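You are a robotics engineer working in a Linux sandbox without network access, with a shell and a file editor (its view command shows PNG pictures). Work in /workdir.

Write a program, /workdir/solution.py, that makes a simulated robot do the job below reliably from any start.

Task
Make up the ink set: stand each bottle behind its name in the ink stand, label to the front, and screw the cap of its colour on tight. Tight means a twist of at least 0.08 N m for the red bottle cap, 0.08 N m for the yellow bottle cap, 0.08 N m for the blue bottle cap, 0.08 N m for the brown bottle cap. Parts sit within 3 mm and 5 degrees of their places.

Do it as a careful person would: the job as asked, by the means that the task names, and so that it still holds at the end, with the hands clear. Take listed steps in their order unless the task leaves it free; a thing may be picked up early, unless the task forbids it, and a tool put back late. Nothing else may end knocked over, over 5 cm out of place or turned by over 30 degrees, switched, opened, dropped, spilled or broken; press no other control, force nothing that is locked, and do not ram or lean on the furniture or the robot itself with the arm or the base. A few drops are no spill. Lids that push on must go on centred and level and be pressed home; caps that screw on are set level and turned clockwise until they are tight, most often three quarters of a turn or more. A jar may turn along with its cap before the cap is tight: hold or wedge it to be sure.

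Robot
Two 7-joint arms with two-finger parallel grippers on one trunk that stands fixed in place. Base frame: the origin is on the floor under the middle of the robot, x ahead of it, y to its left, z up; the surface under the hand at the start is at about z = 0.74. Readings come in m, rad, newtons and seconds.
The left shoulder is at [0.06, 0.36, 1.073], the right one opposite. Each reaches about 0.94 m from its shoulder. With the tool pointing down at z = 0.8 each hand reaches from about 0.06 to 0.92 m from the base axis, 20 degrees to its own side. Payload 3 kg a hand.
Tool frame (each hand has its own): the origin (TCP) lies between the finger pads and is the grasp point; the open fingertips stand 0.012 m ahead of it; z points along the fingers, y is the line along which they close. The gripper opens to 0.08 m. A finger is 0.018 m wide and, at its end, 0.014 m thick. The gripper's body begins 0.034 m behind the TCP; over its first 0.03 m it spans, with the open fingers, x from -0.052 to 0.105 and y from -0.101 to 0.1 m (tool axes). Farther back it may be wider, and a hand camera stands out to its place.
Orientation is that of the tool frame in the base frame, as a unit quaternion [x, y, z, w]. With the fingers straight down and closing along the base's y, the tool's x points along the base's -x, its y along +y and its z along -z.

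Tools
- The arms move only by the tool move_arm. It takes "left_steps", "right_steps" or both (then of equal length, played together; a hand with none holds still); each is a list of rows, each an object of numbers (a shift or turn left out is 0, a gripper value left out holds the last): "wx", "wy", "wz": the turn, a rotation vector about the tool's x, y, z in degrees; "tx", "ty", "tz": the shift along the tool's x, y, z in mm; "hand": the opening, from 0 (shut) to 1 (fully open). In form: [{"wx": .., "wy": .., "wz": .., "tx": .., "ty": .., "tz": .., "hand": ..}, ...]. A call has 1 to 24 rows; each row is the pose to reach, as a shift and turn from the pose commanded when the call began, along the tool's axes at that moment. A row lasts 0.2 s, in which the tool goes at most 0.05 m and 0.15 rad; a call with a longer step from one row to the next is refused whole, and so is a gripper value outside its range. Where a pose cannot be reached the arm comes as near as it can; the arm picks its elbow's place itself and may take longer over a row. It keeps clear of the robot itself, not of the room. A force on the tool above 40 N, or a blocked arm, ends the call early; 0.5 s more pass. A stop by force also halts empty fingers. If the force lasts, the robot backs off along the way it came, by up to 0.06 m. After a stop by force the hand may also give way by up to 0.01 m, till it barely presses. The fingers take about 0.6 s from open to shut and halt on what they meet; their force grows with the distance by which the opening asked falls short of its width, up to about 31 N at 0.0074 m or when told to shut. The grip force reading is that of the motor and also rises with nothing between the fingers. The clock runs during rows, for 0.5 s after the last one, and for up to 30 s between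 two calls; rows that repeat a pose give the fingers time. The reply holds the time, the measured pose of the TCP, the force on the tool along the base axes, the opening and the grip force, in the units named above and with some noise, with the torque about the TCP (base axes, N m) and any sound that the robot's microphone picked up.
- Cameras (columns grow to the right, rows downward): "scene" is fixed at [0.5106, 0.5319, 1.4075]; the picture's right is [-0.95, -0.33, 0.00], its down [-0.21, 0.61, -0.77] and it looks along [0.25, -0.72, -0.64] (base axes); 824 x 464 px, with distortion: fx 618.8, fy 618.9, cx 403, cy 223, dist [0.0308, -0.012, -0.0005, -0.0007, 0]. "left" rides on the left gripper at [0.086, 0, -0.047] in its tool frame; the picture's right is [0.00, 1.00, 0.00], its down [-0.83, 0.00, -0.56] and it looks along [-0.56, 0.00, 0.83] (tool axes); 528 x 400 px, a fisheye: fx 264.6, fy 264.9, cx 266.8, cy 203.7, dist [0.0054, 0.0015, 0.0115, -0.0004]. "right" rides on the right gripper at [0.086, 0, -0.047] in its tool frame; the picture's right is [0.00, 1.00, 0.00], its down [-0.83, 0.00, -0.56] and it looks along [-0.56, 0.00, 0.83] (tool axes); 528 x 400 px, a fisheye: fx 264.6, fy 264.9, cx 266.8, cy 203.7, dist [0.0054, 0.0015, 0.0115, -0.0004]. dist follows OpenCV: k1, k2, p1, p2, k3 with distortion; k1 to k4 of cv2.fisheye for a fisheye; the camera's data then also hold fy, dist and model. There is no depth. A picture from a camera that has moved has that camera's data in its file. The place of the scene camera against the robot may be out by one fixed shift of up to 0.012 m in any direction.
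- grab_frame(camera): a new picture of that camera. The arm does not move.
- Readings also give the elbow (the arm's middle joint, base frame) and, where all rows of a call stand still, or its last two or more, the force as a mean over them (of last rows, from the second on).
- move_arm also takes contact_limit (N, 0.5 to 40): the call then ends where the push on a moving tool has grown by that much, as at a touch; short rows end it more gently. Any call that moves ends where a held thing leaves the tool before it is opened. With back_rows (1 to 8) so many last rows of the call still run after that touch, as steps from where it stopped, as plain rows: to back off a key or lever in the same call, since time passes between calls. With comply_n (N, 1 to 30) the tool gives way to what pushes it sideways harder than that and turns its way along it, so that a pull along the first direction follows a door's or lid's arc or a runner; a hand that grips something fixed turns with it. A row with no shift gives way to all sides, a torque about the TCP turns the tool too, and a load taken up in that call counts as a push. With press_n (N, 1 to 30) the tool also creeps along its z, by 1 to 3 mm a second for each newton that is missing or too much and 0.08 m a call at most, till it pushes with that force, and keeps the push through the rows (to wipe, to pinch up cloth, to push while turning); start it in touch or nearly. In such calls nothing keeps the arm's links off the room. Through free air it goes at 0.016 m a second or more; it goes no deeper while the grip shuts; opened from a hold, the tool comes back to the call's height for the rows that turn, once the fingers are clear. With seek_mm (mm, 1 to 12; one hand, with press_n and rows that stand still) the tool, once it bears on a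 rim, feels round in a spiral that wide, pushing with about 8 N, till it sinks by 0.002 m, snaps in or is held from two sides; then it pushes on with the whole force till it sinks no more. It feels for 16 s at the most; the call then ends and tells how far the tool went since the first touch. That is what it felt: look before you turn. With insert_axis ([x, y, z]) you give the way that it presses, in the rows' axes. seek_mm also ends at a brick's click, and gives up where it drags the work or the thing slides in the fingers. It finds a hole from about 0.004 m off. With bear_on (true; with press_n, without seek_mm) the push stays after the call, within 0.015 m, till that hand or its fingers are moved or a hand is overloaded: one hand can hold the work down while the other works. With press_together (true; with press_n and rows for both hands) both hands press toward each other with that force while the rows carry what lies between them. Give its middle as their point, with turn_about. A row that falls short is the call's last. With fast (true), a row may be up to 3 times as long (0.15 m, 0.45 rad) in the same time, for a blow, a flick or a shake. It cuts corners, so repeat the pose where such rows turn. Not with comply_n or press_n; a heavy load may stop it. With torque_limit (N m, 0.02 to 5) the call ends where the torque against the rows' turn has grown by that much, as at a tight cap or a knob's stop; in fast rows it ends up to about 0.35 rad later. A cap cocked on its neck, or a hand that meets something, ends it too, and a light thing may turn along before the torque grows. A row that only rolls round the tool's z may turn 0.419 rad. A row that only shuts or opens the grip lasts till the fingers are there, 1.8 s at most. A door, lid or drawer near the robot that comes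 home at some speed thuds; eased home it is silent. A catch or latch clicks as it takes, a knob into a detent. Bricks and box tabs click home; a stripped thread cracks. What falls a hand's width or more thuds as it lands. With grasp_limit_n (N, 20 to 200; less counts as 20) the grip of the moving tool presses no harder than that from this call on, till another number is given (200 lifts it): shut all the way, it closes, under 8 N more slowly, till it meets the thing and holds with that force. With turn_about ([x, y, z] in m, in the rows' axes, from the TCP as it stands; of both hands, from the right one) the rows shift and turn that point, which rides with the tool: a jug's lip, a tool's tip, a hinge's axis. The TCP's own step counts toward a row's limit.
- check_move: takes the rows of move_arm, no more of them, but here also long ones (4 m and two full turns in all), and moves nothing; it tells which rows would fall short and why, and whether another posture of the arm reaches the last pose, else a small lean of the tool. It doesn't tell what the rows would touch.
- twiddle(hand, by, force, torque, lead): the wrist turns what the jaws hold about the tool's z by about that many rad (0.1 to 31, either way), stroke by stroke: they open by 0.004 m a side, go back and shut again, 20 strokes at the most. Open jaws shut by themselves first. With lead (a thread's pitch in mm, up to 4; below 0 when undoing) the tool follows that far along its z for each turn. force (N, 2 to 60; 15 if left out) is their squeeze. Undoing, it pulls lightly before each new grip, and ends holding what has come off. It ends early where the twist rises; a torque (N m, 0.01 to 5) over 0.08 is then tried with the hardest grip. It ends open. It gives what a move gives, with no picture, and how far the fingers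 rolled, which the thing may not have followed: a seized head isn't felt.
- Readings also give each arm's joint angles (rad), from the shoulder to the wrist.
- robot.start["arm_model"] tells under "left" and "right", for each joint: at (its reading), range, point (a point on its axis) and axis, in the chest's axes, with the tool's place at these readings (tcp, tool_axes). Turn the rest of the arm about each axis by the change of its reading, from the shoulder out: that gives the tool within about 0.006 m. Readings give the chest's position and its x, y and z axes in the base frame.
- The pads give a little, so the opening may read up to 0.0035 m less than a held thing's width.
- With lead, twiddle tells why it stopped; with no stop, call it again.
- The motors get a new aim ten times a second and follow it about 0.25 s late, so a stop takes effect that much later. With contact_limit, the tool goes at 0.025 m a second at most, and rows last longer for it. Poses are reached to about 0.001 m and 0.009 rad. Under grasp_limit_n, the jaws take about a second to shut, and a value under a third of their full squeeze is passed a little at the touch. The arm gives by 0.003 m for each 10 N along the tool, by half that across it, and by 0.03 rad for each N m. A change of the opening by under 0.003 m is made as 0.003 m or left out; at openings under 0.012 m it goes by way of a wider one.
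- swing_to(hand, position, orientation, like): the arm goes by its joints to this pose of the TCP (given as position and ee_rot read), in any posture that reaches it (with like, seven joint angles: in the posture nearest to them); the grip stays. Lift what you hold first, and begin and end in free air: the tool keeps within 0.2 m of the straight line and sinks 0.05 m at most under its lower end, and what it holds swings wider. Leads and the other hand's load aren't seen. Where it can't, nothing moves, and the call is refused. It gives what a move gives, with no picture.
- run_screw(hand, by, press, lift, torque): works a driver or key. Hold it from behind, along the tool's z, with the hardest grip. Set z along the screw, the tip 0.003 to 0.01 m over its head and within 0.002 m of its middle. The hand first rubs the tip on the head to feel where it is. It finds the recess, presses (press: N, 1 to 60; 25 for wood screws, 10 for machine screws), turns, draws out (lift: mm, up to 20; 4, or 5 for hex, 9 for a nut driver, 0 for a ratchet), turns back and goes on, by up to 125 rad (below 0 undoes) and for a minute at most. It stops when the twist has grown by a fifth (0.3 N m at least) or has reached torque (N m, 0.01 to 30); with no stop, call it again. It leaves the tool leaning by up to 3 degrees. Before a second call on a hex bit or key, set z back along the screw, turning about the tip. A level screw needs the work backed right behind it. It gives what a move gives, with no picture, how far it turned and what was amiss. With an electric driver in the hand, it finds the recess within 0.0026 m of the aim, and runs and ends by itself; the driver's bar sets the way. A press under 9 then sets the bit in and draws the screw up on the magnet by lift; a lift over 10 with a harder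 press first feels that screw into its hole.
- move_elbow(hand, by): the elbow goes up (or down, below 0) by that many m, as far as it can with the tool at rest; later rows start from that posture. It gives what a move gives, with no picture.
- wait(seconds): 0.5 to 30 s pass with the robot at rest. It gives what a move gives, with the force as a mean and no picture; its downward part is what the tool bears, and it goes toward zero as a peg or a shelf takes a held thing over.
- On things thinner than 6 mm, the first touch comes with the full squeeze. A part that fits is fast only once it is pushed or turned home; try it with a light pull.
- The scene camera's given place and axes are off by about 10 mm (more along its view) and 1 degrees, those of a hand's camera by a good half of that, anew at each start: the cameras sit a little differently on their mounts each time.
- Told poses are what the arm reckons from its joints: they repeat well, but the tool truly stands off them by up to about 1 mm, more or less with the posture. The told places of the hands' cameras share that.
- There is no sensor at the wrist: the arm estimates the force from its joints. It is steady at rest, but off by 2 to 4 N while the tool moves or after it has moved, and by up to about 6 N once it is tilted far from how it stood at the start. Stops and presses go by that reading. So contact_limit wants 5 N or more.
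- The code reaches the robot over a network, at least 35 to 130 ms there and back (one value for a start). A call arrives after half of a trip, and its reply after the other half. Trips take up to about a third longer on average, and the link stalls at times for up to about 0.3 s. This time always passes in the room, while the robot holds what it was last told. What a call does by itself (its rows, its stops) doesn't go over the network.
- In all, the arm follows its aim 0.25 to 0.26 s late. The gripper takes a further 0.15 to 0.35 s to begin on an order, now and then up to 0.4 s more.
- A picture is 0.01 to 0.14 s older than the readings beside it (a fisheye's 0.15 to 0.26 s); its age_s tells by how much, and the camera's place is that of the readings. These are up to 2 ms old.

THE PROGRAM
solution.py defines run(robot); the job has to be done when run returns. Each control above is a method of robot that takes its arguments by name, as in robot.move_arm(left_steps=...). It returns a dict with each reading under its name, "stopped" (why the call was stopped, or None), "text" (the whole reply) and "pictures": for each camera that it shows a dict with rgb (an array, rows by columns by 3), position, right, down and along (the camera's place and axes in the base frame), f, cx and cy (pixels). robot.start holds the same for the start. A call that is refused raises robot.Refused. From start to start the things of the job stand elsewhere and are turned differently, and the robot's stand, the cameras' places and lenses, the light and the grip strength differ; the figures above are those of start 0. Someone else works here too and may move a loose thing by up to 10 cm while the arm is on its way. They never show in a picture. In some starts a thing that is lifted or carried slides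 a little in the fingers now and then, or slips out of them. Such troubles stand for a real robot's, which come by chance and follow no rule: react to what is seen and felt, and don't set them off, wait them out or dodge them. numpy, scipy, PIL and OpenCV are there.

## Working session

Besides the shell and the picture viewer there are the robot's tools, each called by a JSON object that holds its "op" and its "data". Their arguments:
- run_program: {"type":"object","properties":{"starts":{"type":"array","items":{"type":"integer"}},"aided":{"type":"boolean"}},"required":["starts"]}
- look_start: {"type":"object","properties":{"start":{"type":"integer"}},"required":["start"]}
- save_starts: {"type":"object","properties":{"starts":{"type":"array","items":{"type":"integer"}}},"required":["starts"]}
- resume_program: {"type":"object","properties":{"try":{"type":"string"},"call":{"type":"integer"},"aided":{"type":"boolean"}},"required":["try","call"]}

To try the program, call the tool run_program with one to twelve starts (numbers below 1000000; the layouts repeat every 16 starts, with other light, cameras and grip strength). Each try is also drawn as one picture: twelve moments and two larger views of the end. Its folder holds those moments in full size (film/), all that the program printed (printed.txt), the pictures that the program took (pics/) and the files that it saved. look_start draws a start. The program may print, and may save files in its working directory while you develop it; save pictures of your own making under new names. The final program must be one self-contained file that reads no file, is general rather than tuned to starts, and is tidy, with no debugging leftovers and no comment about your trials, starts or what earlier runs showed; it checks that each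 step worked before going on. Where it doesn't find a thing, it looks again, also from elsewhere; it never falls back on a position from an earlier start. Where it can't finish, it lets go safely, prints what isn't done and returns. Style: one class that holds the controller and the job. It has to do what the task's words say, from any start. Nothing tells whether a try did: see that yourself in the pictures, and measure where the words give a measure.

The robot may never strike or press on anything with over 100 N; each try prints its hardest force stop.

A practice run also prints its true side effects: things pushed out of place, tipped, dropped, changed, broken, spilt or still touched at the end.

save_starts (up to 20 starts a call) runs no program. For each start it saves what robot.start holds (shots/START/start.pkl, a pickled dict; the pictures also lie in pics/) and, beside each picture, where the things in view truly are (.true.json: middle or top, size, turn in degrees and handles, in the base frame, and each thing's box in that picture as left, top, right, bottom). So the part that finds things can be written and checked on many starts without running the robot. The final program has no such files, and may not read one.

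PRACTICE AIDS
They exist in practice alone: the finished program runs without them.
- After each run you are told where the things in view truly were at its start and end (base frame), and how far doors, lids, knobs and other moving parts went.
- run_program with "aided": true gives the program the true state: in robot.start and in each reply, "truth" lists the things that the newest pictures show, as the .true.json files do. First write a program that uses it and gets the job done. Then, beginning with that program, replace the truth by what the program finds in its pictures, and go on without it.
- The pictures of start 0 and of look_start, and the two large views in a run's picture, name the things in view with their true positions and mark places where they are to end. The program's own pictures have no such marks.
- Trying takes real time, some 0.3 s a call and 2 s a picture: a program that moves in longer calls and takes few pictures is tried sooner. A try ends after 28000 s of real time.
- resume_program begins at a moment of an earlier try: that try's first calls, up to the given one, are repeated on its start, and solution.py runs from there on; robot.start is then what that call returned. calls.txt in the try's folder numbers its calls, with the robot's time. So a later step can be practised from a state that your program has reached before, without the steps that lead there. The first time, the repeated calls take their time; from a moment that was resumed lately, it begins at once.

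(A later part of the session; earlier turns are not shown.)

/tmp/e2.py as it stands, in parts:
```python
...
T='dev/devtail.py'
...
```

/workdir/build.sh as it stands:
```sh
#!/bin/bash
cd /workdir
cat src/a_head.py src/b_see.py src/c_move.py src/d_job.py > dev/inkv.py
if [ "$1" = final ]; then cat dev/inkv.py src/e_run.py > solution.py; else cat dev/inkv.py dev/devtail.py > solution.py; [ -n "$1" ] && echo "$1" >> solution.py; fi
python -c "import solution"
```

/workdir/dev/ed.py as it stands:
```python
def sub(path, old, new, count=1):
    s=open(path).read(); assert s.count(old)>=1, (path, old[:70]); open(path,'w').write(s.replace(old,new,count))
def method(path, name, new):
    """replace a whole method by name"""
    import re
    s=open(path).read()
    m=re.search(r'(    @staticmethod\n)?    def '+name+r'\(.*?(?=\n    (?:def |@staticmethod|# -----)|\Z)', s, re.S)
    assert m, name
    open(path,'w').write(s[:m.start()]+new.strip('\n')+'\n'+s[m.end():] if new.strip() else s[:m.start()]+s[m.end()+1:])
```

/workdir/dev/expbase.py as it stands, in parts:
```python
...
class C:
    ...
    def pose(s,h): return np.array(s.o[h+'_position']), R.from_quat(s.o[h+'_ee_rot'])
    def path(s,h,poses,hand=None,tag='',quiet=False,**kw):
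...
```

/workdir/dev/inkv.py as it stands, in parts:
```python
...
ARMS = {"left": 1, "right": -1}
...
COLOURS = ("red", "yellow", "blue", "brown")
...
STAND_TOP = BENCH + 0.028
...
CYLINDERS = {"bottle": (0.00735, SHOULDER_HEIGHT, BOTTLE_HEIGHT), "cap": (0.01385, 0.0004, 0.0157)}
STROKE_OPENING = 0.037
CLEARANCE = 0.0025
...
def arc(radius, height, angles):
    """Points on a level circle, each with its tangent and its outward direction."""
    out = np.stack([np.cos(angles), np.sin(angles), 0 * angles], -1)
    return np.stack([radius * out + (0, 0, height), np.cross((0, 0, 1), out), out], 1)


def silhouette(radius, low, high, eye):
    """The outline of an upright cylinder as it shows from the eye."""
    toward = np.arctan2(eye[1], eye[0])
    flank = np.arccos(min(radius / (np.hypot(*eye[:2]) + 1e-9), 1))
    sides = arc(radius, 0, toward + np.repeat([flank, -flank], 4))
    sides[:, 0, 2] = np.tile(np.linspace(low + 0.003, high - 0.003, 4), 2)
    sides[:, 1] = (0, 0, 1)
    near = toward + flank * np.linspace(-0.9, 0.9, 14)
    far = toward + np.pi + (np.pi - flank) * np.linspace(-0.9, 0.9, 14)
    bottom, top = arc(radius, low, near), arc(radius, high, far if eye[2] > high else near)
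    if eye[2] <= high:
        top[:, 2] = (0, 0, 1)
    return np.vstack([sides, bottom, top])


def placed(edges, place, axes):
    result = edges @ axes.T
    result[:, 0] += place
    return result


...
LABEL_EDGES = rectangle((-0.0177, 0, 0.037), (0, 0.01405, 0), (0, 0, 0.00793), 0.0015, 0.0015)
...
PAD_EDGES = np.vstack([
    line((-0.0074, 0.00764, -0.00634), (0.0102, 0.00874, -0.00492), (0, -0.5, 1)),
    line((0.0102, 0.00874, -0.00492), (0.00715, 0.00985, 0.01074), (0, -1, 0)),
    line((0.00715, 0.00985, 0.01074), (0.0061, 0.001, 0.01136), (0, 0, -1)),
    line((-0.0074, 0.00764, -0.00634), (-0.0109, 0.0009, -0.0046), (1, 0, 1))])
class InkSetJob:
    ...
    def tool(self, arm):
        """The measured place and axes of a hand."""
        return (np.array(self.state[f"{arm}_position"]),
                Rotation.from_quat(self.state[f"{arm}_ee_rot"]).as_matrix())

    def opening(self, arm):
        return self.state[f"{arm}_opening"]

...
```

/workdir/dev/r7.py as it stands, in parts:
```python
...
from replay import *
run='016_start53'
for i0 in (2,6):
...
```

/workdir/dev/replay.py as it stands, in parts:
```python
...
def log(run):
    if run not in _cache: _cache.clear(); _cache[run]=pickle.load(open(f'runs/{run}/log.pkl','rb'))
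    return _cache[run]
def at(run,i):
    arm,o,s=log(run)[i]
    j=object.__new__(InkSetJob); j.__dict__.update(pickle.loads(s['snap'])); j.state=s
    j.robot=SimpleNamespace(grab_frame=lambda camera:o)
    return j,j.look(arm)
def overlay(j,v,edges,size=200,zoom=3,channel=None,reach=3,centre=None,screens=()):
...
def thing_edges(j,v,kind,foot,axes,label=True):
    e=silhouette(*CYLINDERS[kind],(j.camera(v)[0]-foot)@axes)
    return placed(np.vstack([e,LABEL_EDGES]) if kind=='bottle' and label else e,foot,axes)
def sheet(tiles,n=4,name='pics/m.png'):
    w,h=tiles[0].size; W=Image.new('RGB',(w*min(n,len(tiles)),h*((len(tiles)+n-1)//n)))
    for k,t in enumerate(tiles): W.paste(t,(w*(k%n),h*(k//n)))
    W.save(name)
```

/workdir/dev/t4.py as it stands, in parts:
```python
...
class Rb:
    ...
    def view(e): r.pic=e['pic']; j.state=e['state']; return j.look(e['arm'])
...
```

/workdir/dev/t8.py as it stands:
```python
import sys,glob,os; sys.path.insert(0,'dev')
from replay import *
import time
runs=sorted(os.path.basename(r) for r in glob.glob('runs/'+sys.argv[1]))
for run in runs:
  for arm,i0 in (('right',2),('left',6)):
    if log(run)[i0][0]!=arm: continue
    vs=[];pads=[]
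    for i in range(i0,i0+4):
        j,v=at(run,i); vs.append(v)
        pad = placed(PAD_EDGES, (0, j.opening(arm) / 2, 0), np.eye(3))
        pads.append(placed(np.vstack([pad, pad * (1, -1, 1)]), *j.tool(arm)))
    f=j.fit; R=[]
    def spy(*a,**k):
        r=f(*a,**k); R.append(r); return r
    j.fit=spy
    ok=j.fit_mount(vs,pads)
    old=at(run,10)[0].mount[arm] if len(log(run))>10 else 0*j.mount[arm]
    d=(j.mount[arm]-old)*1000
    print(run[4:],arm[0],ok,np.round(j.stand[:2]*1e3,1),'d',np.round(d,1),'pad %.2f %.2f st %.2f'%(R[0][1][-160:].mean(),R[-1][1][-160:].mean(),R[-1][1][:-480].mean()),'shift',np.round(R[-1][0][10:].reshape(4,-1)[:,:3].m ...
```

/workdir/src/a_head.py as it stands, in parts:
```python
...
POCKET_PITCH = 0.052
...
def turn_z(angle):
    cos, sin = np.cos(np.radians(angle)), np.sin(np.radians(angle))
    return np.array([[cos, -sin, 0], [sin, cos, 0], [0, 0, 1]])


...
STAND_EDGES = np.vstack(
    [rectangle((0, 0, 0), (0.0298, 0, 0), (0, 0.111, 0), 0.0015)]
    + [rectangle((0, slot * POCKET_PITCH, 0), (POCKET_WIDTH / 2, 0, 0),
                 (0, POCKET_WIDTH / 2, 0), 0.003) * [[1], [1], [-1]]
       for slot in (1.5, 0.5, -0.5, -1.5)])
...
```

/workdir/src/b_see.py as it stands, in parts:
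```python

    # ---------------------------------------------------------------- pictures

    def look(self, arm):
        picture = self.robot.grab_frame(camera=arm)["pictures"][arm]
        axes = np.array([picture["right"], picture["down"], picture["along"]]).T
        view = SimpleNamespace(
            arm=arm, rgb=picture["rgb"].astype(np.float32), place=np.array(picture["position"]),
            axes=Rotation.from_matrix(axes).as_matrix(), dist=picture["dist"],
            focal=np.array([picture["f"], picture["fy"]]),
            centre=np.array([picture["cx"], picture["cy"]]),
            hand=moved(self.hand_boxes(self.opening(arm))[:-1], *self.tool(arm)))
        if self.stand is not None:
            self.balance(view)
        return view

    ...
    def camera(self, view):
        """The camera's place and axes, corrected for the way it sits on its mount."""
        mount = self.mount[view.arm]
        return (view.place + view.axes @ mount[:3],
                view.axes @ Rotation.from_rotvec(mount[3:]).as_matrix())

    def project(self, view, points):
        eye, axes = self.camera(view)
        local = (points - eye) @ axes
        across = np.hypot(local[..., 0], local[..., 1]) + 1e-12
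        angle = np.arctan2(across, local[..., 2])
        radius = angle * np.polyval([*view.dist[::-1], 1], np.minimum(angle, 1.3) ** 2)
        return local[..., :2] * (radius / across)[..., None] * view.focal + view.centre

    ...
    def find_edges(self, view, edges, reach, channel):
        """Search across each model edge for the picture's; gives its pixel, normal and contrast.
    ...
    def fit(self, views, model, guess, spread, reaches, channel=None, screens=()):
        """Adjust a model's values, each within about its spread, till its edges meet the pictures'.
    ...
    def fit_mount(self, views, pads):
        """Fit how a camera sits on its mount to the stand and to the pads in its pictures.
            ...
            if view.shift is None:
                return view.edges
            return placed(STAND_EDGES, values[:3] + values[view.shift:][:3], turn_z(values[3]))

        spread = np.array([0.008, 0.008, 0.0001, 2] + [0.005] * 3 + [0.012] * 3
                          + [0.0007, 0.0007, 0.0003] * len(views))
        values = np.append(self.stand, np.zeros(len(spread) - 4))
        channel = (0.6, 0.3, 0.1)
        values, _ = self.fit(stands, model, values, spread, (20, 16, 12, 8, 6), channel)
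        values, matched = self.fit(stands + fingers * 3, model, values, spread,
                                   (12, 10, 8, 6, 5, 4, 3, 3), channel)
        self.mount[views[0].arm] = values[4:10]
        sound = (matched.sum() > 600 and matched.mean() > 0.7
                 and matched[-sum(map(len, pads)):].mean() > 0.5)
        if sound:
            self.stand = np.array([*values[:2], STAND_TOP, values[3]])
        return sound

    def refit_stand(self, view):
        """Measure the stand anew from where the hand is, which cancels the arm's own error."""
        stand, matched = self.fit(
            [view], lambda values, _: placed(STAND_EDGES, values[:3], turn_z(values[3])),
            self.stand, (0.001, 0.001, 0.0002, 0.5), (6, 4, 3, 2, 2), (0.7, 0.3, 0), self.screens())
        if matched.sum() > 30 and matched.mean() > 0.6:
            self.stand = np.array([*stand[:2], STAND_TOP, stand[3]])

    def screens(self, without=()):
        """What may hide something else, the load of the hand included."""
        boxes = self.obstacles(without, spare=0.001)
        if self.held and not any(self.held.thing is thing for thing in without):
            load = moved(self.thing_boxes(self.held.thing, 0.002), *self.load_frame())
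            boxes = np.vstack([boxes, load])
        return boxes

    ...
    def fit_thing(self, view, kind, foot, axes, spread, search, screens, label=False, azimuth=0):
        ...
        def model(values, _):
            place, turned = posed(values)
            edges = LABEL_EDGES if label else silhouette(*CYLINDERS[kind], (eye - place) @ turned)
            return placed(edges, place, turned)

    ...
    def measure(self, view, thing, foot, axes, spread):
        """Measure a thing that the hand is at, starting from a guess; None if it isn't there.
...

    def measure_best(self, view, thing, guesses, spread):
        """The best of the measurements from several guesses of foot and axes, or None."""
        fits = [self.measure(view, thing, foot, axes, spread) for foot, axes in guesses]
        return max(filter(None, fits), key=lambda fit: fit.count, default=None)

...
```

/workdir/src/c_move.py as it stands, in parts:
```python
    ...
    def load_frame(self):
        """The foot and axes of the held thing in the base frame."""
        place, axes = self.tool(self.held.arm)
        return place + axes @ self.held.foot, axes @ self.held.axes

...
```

```bash
cd /workdir && python - <<'E'
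import sys,pickle,glob; sys.path.insert(0,'dev')
from replay import *
np.set_printoptions(precision=2)
for run,arm in (('016_start53','right'),('016_start60','right'),('016_start57','left')):
  print(run); n=0
  for i,(a,o,s) in enumerate(log(run)):
    if a!=arm: continue
    n+=1
    if n>22: break
    p=o['pictures'][arm]; R=Rotation.from_quat(s[arm+'_ee_rot']).as_matrix(); A=np.array([p['right'],p['down'],p['along']]).T
    rel=Rotation.from_matrix(R.T@A)*Rotation.from_matrix(np.array([[0,1,0],[-.829,0,-.559],[-.559,0,.829]]).T).inv()
    sn=pickle.loads(s['snap'])
    print(i,(np.array(p['position'])-s[arm+'_position'])@R*1000-(86,0,-47),rel.as_rotvec()*1000,(sn['pose'][arm]*[1,1,1,1,1,1]),s[arm+'_opening'])
print(repr(p['position'].tolist()),p['down'].tolist())
E
```

```text
016_start53
1 [-0.25  0.57 -0.73] [ 0.49 -3.85 -1.13] [ 0.58 -0.18  1.   10.   15.    0.  ] 0.0801
2 [ 0.25  0.25 -0.93] [-0.34 -5.03 -1.07] [  0.73   0.03   0.91 -24.81   0.     0.  ] 0.0801
3 [-0.36  0.65 -0.93] [ 0.49 -4.92  0.13] [ 0.73  0.03  0.91 30.19  0.    0.  ] 0.0195
4 [-0.33  0.22 -0.96] [ 0.92 -6.24  0.9 ] [ 0.73  0.03  0.91 85.19  0.    0.  ] 0.0801
5 [-0.35  0.86 -0.63] [-1.13 -6.34 -0.81] [ 0.76  0.05  0.89 15.1  18.    0.  ] 0.04
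6 [ 0.05  0.45 -0.57] [-1.74 -3.63 -0.65] [  0.73   0.03   0.93 -24.81   0.     0.  ] 0.0801
7 [-0.59  0.47 -0.83] [ 0.93 -4.91 -1.1 ] [ 0.73  0.03  0.93 30.19  0.    0.  ] 0.0203
8 [-1.09 -0.25 -0.92] [ 1.33 -3.98 -2.87] [ 0.73  0.03  0.93 85.19  0.    0.  ] 0.0801
9 [-0.67  0.71 -1.27] [-0.61 -4.99 -0.53] [ 0.76  0.05  0.91 15.1  18.    0.  ] 0.04
016_start60
1 [ 0.37  0.6  -1.09] [ 1.55 -4.29  1.35] [ 0.58 -0.18  1.   10.   15.    0.  ] 0.0799
2 [ 0.53 -0.43 -0.85] [ 0.19 -5.32  1.02] [  0.76  -0.01   0.91 -28.32   0.     0.  ] 0.0799
3 [ 0.41  0.52 -1.13] [ 2.37 -4.9   1.41] [ 0.76 -0.01  0.91 26.68  0.    0.  ] 0.0197
4 [-0.23  0.79 -0.91] [ 1.18 -3.83 -0.26] [ 0.76 -0.01  0.91 81.68  0.    0.  ] 0.0799
5 [ 0.49  0.08 -1.16] [ 1.5  -4.4   1.04] [ 0.78  0.    0.89 13.34 18.    0.  ] 0.0401
39 [ 0.2   0.5  -0.95] [ 1.21 -4.92  1.32] [ 0.78  0.05  0.87 19.82 27.    0.  ] 0.0428
40 [ 0.    0.54 -1.03] [ 1.53 -4.79  1.13] [ 0.78  0.05  0.84 19.82 27.    0.  ] 0.0428
41 [ 0.23  0.57 -1.32] [ 1.23 -3.92  1.58] [ 0.78  0.05  0.81 19.82 27.    0.  ] 0.019
42 [ 0.28  0.41 -1.44] [ 0.32 -4.54 -0.35] [ 0.88 -0.05  0.85 20.92 27.    0.  ] 0.019
43 [-0.23  0.62 -1.26] [ 1.44 -4.44  1.5 ] [ 0.88 -0.05  0.85 20.92 27.    0.  ] 0.019
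44 [ 0.17  0.2  -1.3 ] [ 0.98 -5.68  0.96] [ 0.88 -0.05  0.85 20.92 27.    0.  ] 0.019
45 [ 0.15  0.46 -1.12] [ 0.5  -5.19  0.92] [ 0.88 -0.05  0.85 20.92 27.    0.  ] 0.019
46 [-0.09  0.67 -1.23] [ 2.46 -4.91  0.83] [ 0.88 -0.05  0.85 20.97 27.8   0.  ] 0.019
47 [ 0.09  0.71 -1.1 ] [ 2.19 -4.37  1.36] [ 0.88 -0.05  0.85 20.97 27.8   0.  ] 0.019
48 [ 0.11  0.42 -1.19] [ 3.3  -4.65  0.57] [ 0.88 -0.05  0.85 21.09 28.93  0.  ] 0.0187
49 [-0.05  0.45 -1.17] [ 1.81 -4.59 -0.56] [ 0.88 -0.05  0.85 21.09 28.93  0.  ] 0.0371
50 [ 0.41  0.68 -0.96] [ 1.2  -5.11  1.97] [ 0.79 -0.08  0.93 21.23  0.    0.  ] 0.0371
51 [ 0.58  0.5  -1.01] [ 0.85 -4.16  1.5 ] [ 0.74 -0.05  0.93 24.56  0.    0.  ] 0.0371
52 [ 0.4   0.21 -0.66] [ 1.55 -5.09  0.77] [ 0.74 -0.21  0.93 12.46  0.    0.  ] 0.0371
53 [ 0.44  0.66 -0.94] [ 1.89 -5.74  1.41] [ 0.83 -0.22  0.93 10.65  0.    0.  ] 0.0371
62 [-0.4   0.75 -1.  ] [ 1.19 -3.28  0.43] [ 0.79 -0.08  0.89 91.23  0.    0.  ] 0.0371
63 [-0.53  0.92 -1.08] [ 0.39 -3.69  1.25] [ 0.74 -0.05  0.89 94.56  0.    0.  ] 0.0371
016_start57
0 [ 0.12  0.29 -0.3 ] [ 0.02 -4.75  0.44] [  0.58   0.18   1.   -10.    15.     0.  ] 0.08
6 [-0.14 -0.5  -0.06] [-0.35 -3.8   0.43] [  0.69  -0.02   0.91 -86.19   0.     0.  ] 0.08
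7 [ 0.18 -0.19  0.19] [ 0.7  -5.09 -0.61] [  0.69  -0.02   0.91 -31.19   0.     0.  ] 0.0201
8 [0.   0.18 0.03] [ 0.43 -5.01 -0.91] [ 0.69 -0.02  0.91 23.81  0.    0.  ] 0.0796
9 [ 0.14 -0.05  0.21] [-1.04 -3.99 -0.97] [  0.72  -0.04   0.89 -15.6   18.     0.  ] 0.0397
10 [-0.32  0.32  0.17] [-0.5  -4.07  0.31] [ 0.74  0.26  0.86 81.97  0.    0.  ] 0.0397
11 [-0.36 -0.33  0.11] [ 0.14 -4.48  0.97] [ 0.74  0.26  0.86 -8.04  0.    0.  ] 0.0397
12 [-0.55 -0.17 -0.1 ] [-0.   -3.75 -0.14] [  0.74   0.26   0.86 -98.05   0.     0.  ] 0.0397
13 [-0.64 -0.03  0.28] [-0.58 -2.26  0.76] [   0.74    0.26    0.86 -188.06    0.      0.  ] 0.0397
14 [-0.09 -0.12  0.01] [ 1.18 -3.34 -0.92] [  0.59   0.07   0.87 -80.9    0.     0.  ] 0.0428
15 [-0.16 -0.05  0.26] [-0.09 -3.63  1.88] [  0.59   0.07   0.83 -80.9    0.     0.  ] 0.0428
16 [-0.39 -0.11 -0.06] [ 0.56 -4.27  1.58] [  0.59   0.07   0.81 -80.9    0.     0.  ] 0.0192
17 [ 0.11 -0.15 -0.1 ] [-0.25 -3.56  0.03] [ 0.73  0.01  0.85 -0.56  0.17  0.  ] 0.0192
18 [-0.27  0.31 -0.09] [ 1.59 -2.45  0.93] [ 0.73  0.01  0.85 -0.1   0.59  0.  ] 0.0372
24 [-0.02  0.16  0.15] [ 1.17 -3.71  1.5 ] [  0.73   0.19   0.87 -28.53   8.     0.  ] 0.0422
25 [-0.29  0.45 -0.04] [ 1.14 -3.18  0.84] [ 0.7   0.23  0.86 78.53  0.    0.  ] 0.0422
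26 [-0.01 -0.39  0.11] [-0.5  -3.62 -0.24] [  0.7    0.23   0.86 -11.43   0.     0.  ] 0.0422
27 [-0.18 -0.1  -0.19] [ 0.73 -2.67  0.32] [   0.74    0.26    0.87 -146.16    0.      0.  ] 0.0422
28 [-0.23 -0.02  0.21] [ 0.82 -2.88  0.51] [   0.74    0.26    0.83 -146.16    0.      0.  ] 0.0422
29 [-0.47 -0.29  0.6 ] [-0.95 -4.94 -1.82] [   0.74    0.26    0.81 -146.16    0.      0.  ] 0.0192
30 [-0.02  0.01  0.28] [-0.6  -5.28 -0.56] [ 0.63  0.16  0.82 20.43 -0.13  0.  ] 0.0192
31 [ 0.17 -0.03  0.02] [-0.52 -3.75  0.63] [  0.63   0.16   0.87 -30.21   8.     0.  ] 0.0422
[0.5521, 0.2048, 0.9039] [0.6378, -0.3719, 0.6745]
```

```bash
cd /workdir && cat > dev/t10.py <<'E'
import sys,pickle,glob,os; sys.path.insert(0,'dev')
from replay import *
NAME=dict(red='madder', yellow='weld', blue='woad', brown='walnut')
rows=[]
for run in sorted(os.path.basename(r) for r in glob.glob('runs/01[46]*')):
  for arm in ARMS:
    D=[];Y=[];cal=[]
    for i,(a,o,s) in enumerate(log(run)):
        if a!=arm: continue
        p=o['pictures'][arm]; R=Rotation.from_quat(s[arm+'_ee_rot']).as_matrix(); t=np.array(s[arm+'_position'])
        D.append((np.array(p['position'])-t)@R*1000-(86,0,-47))
        h=pickle.loads(s['snap'])['held']
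        if h:
            th=h.thing; T=[x for x in o['truth'] if x['name'].startswith(th.colour if th.kind=='cap' else NAME[th.colour])]
            if T: Y.append((np.array(T[0]['centre'])-t)@R[:,1]*1000)
    z=np.nan
    i0=2 if arm=='right' else 6
    if log(run)[i0][0]==arm:
        vs=[];pads=[]
        for i in range(i0,i0+4):
            j,v=at(run,i); vs.append(v)
            pad = placed(PAD_EDGES, (0, j.opening(arm) / 2, 0), np.eye(3))
            pads.append(placed(np.vstack([pad, pad * (1, -1, 1)]), *j.tool(arm)))
        f=j.fit; R_=[]
        def spy(views,model,guess,spread,*a,**k):
            spread=spread.copy(); spread[2]=.002
            r=f(views,model,guess,spread,*a,**k); R_.append(r); return r
        j.fit=spy; j.fit_mount(vs,pads); z=(R_[-1][0][2]-STAND_TOP)*1000
    if D and len(Y)>3: rows.append([*np.mean(D,0),np.mean(Y),z]); print(run,arm,np.mean(D,0),np.std(D,0),'y',np.round(np.mean(Y),2),len(Y),'standz',np.round(z,2))
r=np.array(rows); r=r[~np.isnan(r).any(1)]; print(np.corrcoef(r.T), np.polyfit(r[:,1],r[:,3],1), np.polyfit(r[:,2],r[:,4],1))
E
python dev/t10.py
```

```text
014_start20 left [-0.25 -0.03  0.02] [0.15 0.19 0.17] y 0.47 15 standz -7.01
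014_start21 left [-0.18  0.09  0.32] [0.17 0.22 0.18] y -0.05 11 standz -0.27
014_start21 right [ 0.35  0.23 -1.08] [0.3 0.3 0.2] y -1.35 5 standz 0.83
014_start22 left [-0.23  0.03  0.06] [0.17 0.22 0.18] y 0.29 8 standz -0.58
014_start22 right [-0.23  0.51 -0.83] [0.31 0.25 0.19] y 1.12 6 standz -0.61
014_start23 left [0.   0.01 0.15] [0.17 0.19 0.19] y 0.47 8 standz -0.51
014_start23 right [-0.31 -0.62 -0.8 ] [0.26 0.16 0.18] y -0.68 5 standz -0.67
016_start48 right [ 0.25 -0.1  -1.01] [0.32 0.32 0.15] y 1.12 8 standz -1.42
016_start49 right [-0.61  0.32 -0.79] [0.24 0.21 0.18] y -0.35 6 standz -0.44
016_start50 left [-0.16  0.03  0.19] [0.19 0.21 0.17] y -0.19 6 standz nan
016_start51 left [-0.14 -0.09  0.22] [0.2  0.23 0.15] y 0.12 8 standz -0.54
016_start52 left [-0.13 -0.09  0.17] [0.22 0.2  0.2 ] y 0.15 9 standz -0.78
016_start54 right [ 0.21  0.42 -1.01] [0.29 0.41 0.18] y -0.11 5 standz -0.66
016_start55 left [-0.01  0.12  0.19] [0.21 0.18 0.15] y 0.19 6 standz -0.62
016_start56 left [-0.27 -0.09  0.21] [0.16 0.19 0.17] y -0.43 6 standz -0.53
016_start57 left [-0.11 -0.06  0.05] [0.22 0.25 0.19] y -0.51 4 standz -5.17
016_start57 right [-0.09 -0.38 -0.83] [0.31 0.19 0.19] y 1.16 6 standz -0.46
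016_start58 left [-0.26  0.02  0.17] [0.17 0.18 0.12] y 0.5 4 standz -0.44
016_start58 right [-0.32  0.43 -0.87] [0.42 0.23 0.16] y -0.24 5 standz -0.13
016_start60 left [-0.19  0.09  0.26] [0.26 0.22 0.17] y 0.37 8 standz -0.62
016_start60 right [ 0.    0.15 -1.08] [0.38 0.53 0.2 ] y 0.27 18 standz 1.07
[[ 1.    0.05 -0.28  0.    0.14]
 [ 0.05  1.   -0.22 -0.03  0.19]
 [-0.28 -0.22  1.    0.05 -0.29]
 [ 0.   -0.03  0.05  1.   -0.09]
 [ 0.14  0.19 -0.29 -0.09  1.  ]] [-0.08  0.13] [-0.95 -1.28]
```

```bash
cd /workdir && cat > /tmp/e1.py <<'E'
import sys; sys.path.insert(0,'dev')
from ed import *
A,B,C,D=['src/a_head.py','src/b_see.py','src/c_move.py','src/d_job.py']
sub(B,'''        values, _ = self.fit(stands, model, values, spread, (20, 16, 12, 8, 6), channel)
''','''        rigid = np.append(spread[:10], spread[10:] / 100)
        values, _ = self.fit(stands, model, values, rigid, (20, 16, 12, 8, 6), channel)
''')
E
python /tmp/e1.py; ./build.sh; python dev/t8.py '016*57'; python dev/t8.py '016*50'
cat >> dev/replay.py <<'E'
NAME=dict(red='madder', yellow='weld', blue='woad', brown='walnut')
def true_of(run,i,th):
    T=[x for x in log(run)[i][1].get('truth',[]) if x['name'].startswith(th.colour if th.kind=='cap' else NAME[th.colour])]
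    return T[0] if T else None
def recal(run,arm):
    i0=[i for i,e in enumerate(log(run)) if e[0]==arm and i>=2][:4]
    vs=[];pads=[]
    for i in i0:
        j,v=at(run,i); vs.append(v)
        pad = placed(PAD_EDGES, (0, j.opening(arm) / 2, 0), np.eye(3))
        pads.append(placed(np.vstack([pad, pad * (1, -1, 1)]), *j.tool(arm)))
    j.fit_mount(vs,pads); return j.mount[arm]
E
cat > dev/t11.py <<'E'
import sys,pickle,glob,os; sys.path.insert(0,'dev')
from replay import *
np.set_printoptions(precision=1)
rows=[]
for run in sorted(os.path.basename(r) for r in glob.glob('runs/016*')):
  if run.endswith('53'): continue
  M={a:recal(run,a) for a in ARMS}
  for i,(a,o,s) in enumerate(log(run)):
    h=pickle.loads(s['snap'])['held']
    if not h: continue
    j,v=at(run,i); j.mount=M; th=j.held.thing; T=true_of(run,i,th); S=[x for x in o['truth'] if x['name']=='ink stand']
    foot,ax=j.load_frame()
    if not T or not S or foot[2]<.77: continue
    tf=np.array(T['centre'])-(0,0,.035 if th.kind=='bottle' else .008); ts=np.array(S[0]['centre'])+(0,0,.014)
    F=turn_z(j.pose[a][3])
    f=j.measure(v,th,foot,ax,(.002,.0003,.002,0,0,4)); 
    if not f: continue
    out=[(foot-tf)@F,(f.foot-tf)@F]
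    for sz in (.0002,.0015):
        st,m=j.fit([v],lambda values,_:placed(STAND_EDGES,values[:3],turn_z(values[3])),j.stand,(.0015,.0015,sz,.5),(6,4,3,2,2),(.7,.3,0),j.screens())
        p=st[:3]+turn_z(st[3])@(0,j.slots[th.colour]*POCKET_PITCH,0)
        out.append((p-ts-(0,j.slots[th.colour]*POCKET_PITCH,0))@F)
    out=np.array(out)*1000; rows.append((th.kind=='cap',j.pose[a][4],*out.ravel()))
    if run.endswith('60'): print(i,a[0],th.kind,round(j.pose[a][4]),*out,f.count,m.sum())
r=np.array(rows); o=r[:,2:].reshape(-1,4,3)
for cap in (0,1):
  for lo,hi in((-5,18),(18,50)):
    k=(r[:,0]==cap)&(r[:,1]>=lo)&(r[:,1]<hi)
    print('cap',cap,lo,k.sum(),*[f"{n}: {np.mean(d[k],0)}±{np.std(d[k],0)}" for n,d in (('now',o[:,0]-o[:,2]),('now/freez',o[:,0]-o[:,3]),('fit/fix',o[:,1]-o[:,2]),('fit/freez',o[:,1]-o[:,3]))])
E
python dev/t11.py
```

```text
start57 r True [730.7 -21.9] d [ 0.3  0.   0.3 -0.6 -2.1  1.9] pad 1.00 0.88 st 0.97 shift [ 0.   0.  -0.1] 0.5
start57 l True [730.2 -20.1] d [ 0.1  0.3  0.7 -0.2 -1.7  1.1] pad 1.00 0.86 st 0.98 shift [ 0.  -0.  -0.3] 0.6
start50 r False [824.  44.] d [ 0.4 -0.1  0.3 -1.5 -2.9  2.8] pad 0.43 0.96 st 0.54 shift [ 0.  0. -0.] 0.3
15 l bottle 21 [-0.8  0.2  0. ] [-0.5  0.1 -0.4] [-0.3 -0.4 -0.1] [-0.2 -0.5 -0.2] 44 225
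24 l bottle 27 [-0.5 -1.4  0.4] [ 0.1 -1.4 -0.2] [-1.3 -0.6 -0.2] [-0.9 -0.8 -0.6] 35 41
33 l bottle 39 [-0.6 -1.1  0.2] [ 0.  -1.2 -0.5] [-0.8 -0.2 -0.1] [-0.7 -0.  -0.4] 39 30
42 r bottle 27 [ 3.  -0.1 -0.5] [ 2.5 -0.   0.7] [0.4 1.2 0. ] [1.  0.8 1.3] 35 59
43 r bottle 27 [ 2.3  0.1 -0.4] [1.9 0.2 1.2] [0.4 0.3 0. ] [ 1.5 -0.2  2. ] 36 89
44 r bottle 27 [ 3.3  0.5 -0.4] [2.4 0.5 1.3] [0.3 0.1 0. ] [ 1.4 -0.4  2. ] 36 86
45 r bottle 27 [ 3.2  0.6 -0.1] [2.3 0.7 1.4] [ 1.5 -1.6  0. ] [ 1.  -1.3  1.7] 34 85
46 r bottle 28 [ 2.6  0.4 -0.2] [2.1 0.5 1.3] [ 2.3 -1.9  0. ] [ 0.9 -1.3  2.1] 35 78
47 r bottle 28 [ 3.1 -0.2  0. ] [1.6 0.  1.7] [ 0.1 -0.5  0. ] [ 0.8 -0.9  2.1] 40 80
48 r bottle 29 [2.9 0.4 0.7] [2.3 0.5 2. ] [-0.4 -1.2  0. ] [ 0.8 -1.8  2. ] 38 82
104 r cap 39 [-2.6  0.6  0.8] [-3.3  0.7  1.2] [0.8 1.2 0. ] [0.8 1.2 0.2] 18 98
105 r cap 43 [-3.   0.8  0.1] [-2.8  0.9  0.6] [0.7 1.1 0. ] [0.8 1.1 0.5] 21 104
106 r cap 43 [-3.5  0.5  0.9] [-3.3  0.6  0.8] [0.8 1.4 0. ] [0.8 1.5 0.3] 21 97
107 r cap 43 [-3.4  1.   0.2] [-3.7  1.   0.7] [0.7 1.2 0. ] [0.7 1.2 0.3] 21 95
108 r cap 43 [-4.   0.9  0.8] [-3.5  0.9  1.3] [0.3 1.3 0. ] [0.3 1.4 0.4] 22 100
113 l cap 27 [-0.8 -0.4  1.4] [-0.7 -0.3 -0.9] [-0.7  0.2 -0. ] [-0.7 -0.1 -0.5] 25 131
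125 r cap 39 [-0.4  0.8  0.4] [-0.   0.8  0.3] [0.1 0.8 0. ] [0.1 0.9 0.2] 24 96
135 l cap 27 [-0.6 -0.8 -0.5] [-0.6 -0.6 -1.5] [-0.3  0.5 -0. ] [-0.2  0.2 -0.7] 25 119
cap 0 -5 37 now: [-0.4  0.1  0.1]±[0.4 0.5 0.3] now/freez: [-0.6  0.1  0.3]±[0.4 0.5 0.4] fit/fix: [-0.4  0.   0.2]±[0.5 0.5 0.4] fit/freez: [-0.5  0.   0.4]±[0.4 0.5 0.4]
cap 0 18 13 now: [1.3 0.4 0. ]±[1.4 1.1 0.4] now/freez: [ 0.9  0.5 -0.8]±[1.1 1.  1.3] fit/fix: [1.  0.4 0.7]±[1.  1.1 0.8] fit/freez: [ 0.7  0.6 -0.2]±[0.7 1.  0.4]
cap 1 -5 39 now: [ 0.1  0.  -0.2]±[1.  0.6 0.6] now/freez: [0.  0.1 0. ]±[1.1 0.5 0.8] fit/fix: [ 0.2  0.  -0.1]±[1.  0.5 0.5] fit/freez: [0.1 0.1 0.1]±[1.  0.5 0.5]
cap 1 18 11 now: [-2.1 -0.5  0.5]±[1.8 0.4 0.5] now/freez: [-2.1 -0.4  0.5]±[1.8 0.3 0.6] fit/fix: [-2.1 -0.4  0.4]±[1.9 0.4 0.8] fit/freez: [-2.1 -0.4  0.4]±[1.9 0.3 0.5]
```

```bash
cd /workdir && cat > dev/r6.py <<'E'
import sys; sys.path.insert(0,'dev')
from replay import *
run='016_start60'
tiles=[]
for i,c in [(98,'blue'),(99,'blue'),(100,'blue'),(101,'blue'),(104,'blue'),(123,'yellow'),(125,'yellow'),(113,'red')]:
    j,v=at(run,i); th=j.things['cap',c]
    if j.held: foot,axes=j.load_frame()
    else: foot,axes=th.foot,np.eye(3)
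    tiles.append(overlay(j,v,thing_edges(j,v,'cap',foot,axes),size=130,zoom=3,screens=j.screens(without=[th,j.things['bottle',c]])))
    print(i,true_of(run,i,th) and true_of(run,i,th)['centre'], foot*1000)
sheet(tiles)
E
python dev/r6.py
```

```text
98 [0.702, -0.061, 0.748] [702.06 -61.5  740.  ]
99 [0.702, -0.061, 0.748] [699.23 -61.79 740.  ]
100 [0.702, -0.06, 0.748] [698.76 -61.75 740.  ]
101 [0.881, 0.005, 0.837] [877.78   4.19 828.9 ]
104 [0.883, 0.007, 0.834] [880.31   6.7  826.8 ]
123 [0.825, -0.143, 0.748] [ 824.47 -144.11  740.  ]
125 [0.825, -0.143, 0.748] [879.4    4.61 829.4 ]
113 [0.88, 0.11, 0.835] [879.13 109.92 828.4 ]
```

View /workdir/pics/m.png

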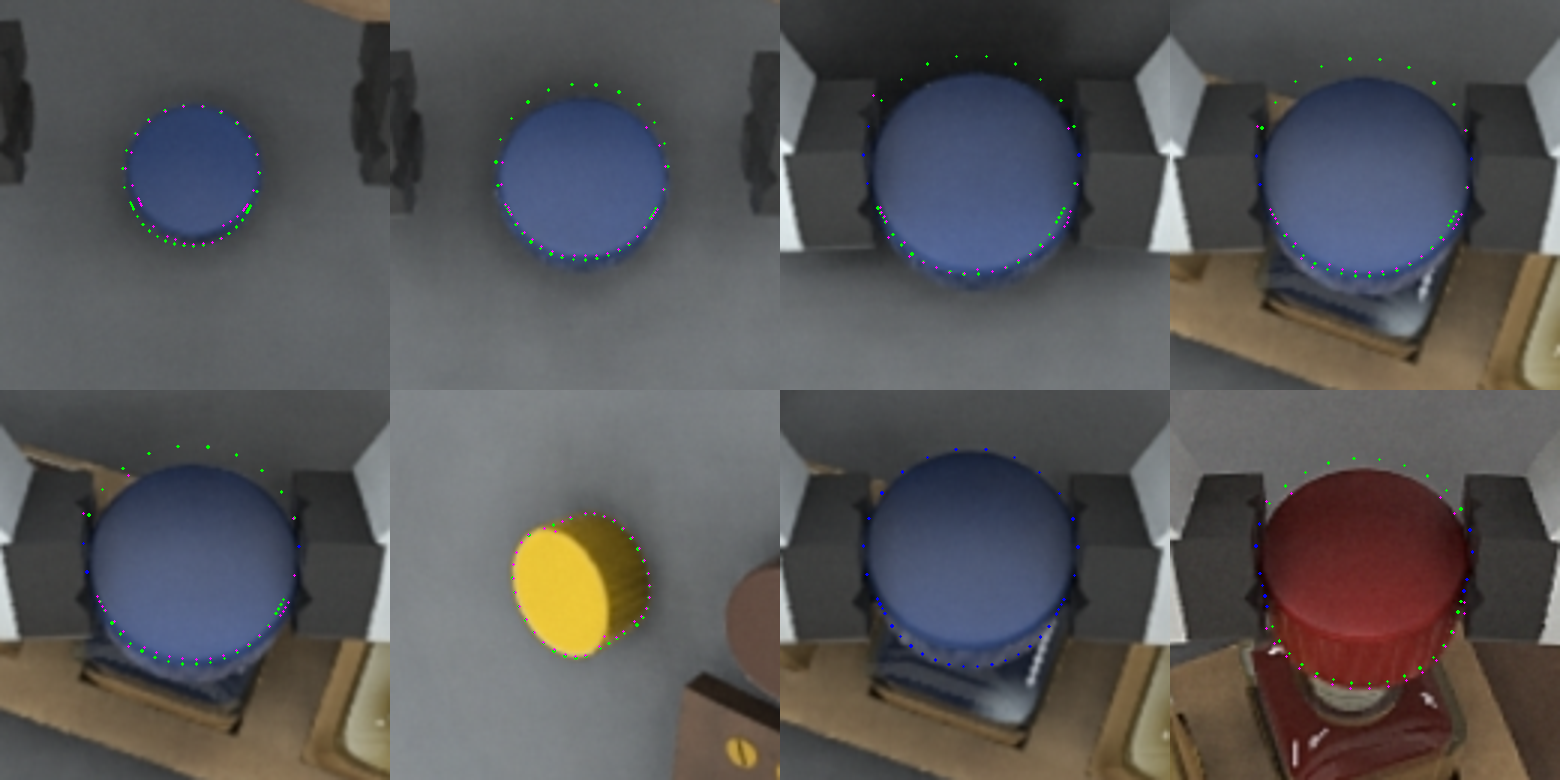

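```bash
cd /workdir && cat > /tmp/e1.py <<'E'
import sys; sys.path.insert(0,'dev')
from ed import *
A,B,C,D=['src/a_head.py','src/b_see.py','src/c_move.py','src/d_job.py']
# ---- seeing
sub(B,'''        values, _ = self.fit(stands, model, values, rigid, (20, 16, 12, 8, 6), channel)
''','''        fits = [self.fit(stands, model, values + np.pad(shift, (0, len(values) - 2)), rigid,
                         (20, 16, 12, 8, 6), channel)
                for shift in ((0, 0), (0.01, 0), (-0.01, 0), (0, 0.01), (0, -0.01))]
        values, _ = max(fits, key=lambda fit: fit[1].sum())
''')
method(B,'refit_stand','''
    def refit_stand(self, view):
        """Measure the stand anew from where the hand is, which cancels the arm's own error.

        Gives how much higher than its true height the stand seems from here.
        """
        stand, matched = self.fit(
            [view], lambda values, _: placed(STAND_EDGES, values[:3], turn_z(values[3])),
            self.stand, (0.0012, 0.0012, 0.001, 0.5), (6, 4, 3, 2, 2), (0.7, 0.3, 0), self.screens())
        if matched.sum() < 30 or matched.mean() < 0.6:
            return 0
        self.stand = np.array([*stand[:2], STAND_TOP, stand[3]])
        return stand[2] - STAND_TOP
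''')
sub(B,'''            edges = LABEL_EDGES if label else silhouette(*CYLINDERS[kind], (eye - place) @ turned)
''','''            edges = LABEL_EDGES if label else silhouette(*CYLINDERS[kind], (eye - place) @ turned,
                                                         rim=kind == "cap")
''')
sub(A,'''def silhouette(radius, low, high, eye):
    """The outline of an upright cylinder as it shows from the eye."""''','''def silhouette(radius, low, high, eye, rim):
    """The outline of an upright cylinder as it shows from the eye, and its near rim if asked."""''')
sub(A,'''    return np.vstack([sides, bottom, top])''','''    return np.vstack([sides, bottom, top] + [arc(radius - RIM[0], high - RIM[1], near)] * rim)''')
sub(A,'''STROKE_OPENING =''','''RIM = [0.0, 0.0]
STROKE_OPENING =''')
method(B,'measure_best','''
    def measure_near(self, view, thing, foot, axes, spread, rises=(0,)):
        """The best measurement from guesses around this one, which is favoured; or None."""
        fits = []
        for up, ahead in product(rises, (0, -0.003, 0.003)):
            shift = turn_z(self.pose[view.arm][3]) @ (ahead, 0, up)
            fit = self.measure(view, thing, foot + shift, axes, spread)
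            if fit:
                fits.append((fit.count - 3 * shift.any(), fit))
        return max(fits, key=lambda entry: entry[0])[1] if fits else None
''')
E
python /tmp/e1.py; ./build.sh; sed -i "s/(j.camera(v)\[0\]-foot)@axes)/(j.camera(v)[0]-foot)@axes,kind=='cap')/" dev/replay.py
cat > dev/cal_rim.py <<'E'
# where does the near top rim show, relative to the model?
import sys,pickle,glob,os; sys.path.insert(0,'dev')
from replay import *
import inkv
rows=[]
for run in sorted(os.path.basename(r) for r in glob.glob('runs/016*')):
  if run.endswith('53'): continue
  M={a:recal(run,a) for a in ARMS}
  for i,(a,o,s) in enumerate(log(run)):
    h=pickle.loads(s['snap'])['held']
    if not h or h.thing.kind!='cap': continue
    for k in (i-1,i-2):
        if pickle.loads(log(run)[k][2]['snap'])['held']: break
        j,v=at(run,k); j.mount=M; th=j.things['cap',h.thing.colour]
        if th.foot is None: continue
        f=j.measure_near(v,th,th.foot,np.eye(3),(.002,.002,.001,0,0,0))
        if not f: print(run,k,'none'); continue
        e=thing_edges(j,v,'cap',f.foot,f.axes); px,n,c=j.find_edges(v,e,3,None); r=((px-j.project(v,e[:,0]))*n).sum(-1)
        ray=j.camera(v)[0]-f.foot; T=true_of(run,k,th)
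        rows.append((COLOURS.index(th.colour),np.degrees(np.arctan2(ray[2],np.hypot(*ray[:2]))),np.median(r[8:22]),np.median(r[22:36]),np.median(r[36:]),np.median(c[8:22]),np.median(c[22:36]),np.median(c[36:]),f.share,*((f.foot-T['centre']+(0,0,.008))@turn_z(j.pose[a][3])*1000)))
r=np.array(rows)
for c in range(4): print(COLOURS[c],np.median(r[r[:,0]==c],0)[2:],'min share',r[r[:,0]==c,8].min())
for lo,hi in((0,30),(30,40),(40,55),(55,90)):
    k=(r[:,1]>lo)&(r[:,1]<hi); print(lo,k.sum(),np.median(r[k],0)[2:],np.std(r[k],0)[2:][[0,1,2,7,8,9]])
E
python dev/cal_rim.py
```

```text
016_start48 52 none
016_start60 123 none
red [-0.06 -0.22 -0.52 10.15 11.97 11.55  0.86  0.18 -0.29 -0.12] min share 0.6363636363636364
yellow [ 0.   -0.1  -0.04  8.87 27.21 14.16  0.94  0.56 -0.09  0.01] min share 0.7209302325581395
blue [-0.1  -0.07 -0.4   9.25 10.58 11.46  0.81  0.31  0.12 -0.18] min share 0.58
brown [-0.12 -0.1  -0.28 12.92 11.84  8.56  0.77  0.17 -0.15 -0.17] min share 0.5526315789473685
0 19 [-0.07 -0.1  -0.96  6.83 14.6  16.85  0.81 -0.    0.1   0.17] [0.47 0.29 0.81 1.54 0.74 0.38]
30 37 [-0.04 -0.01 -0.4   9.33 14.03 10.3   0.8   0.38 -0.3  -0.1 ] [0.26 0.28 1.05 0.68 0.62 0.31]
40 29 [-0.11 -0.12 -0.16 12.38 14.96 10.85  0.9   0.53 -0.09 -0.19] [0.09 0.34 0.63 0.55 0.67 0.22]
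55 7 [-0.3  -0.48 -0.51  9.03 12.42 12.58  0.79 -0.46 -0.34 -0.46] [0.32 0.24 0.74 0.58 0.41 0.24]
```

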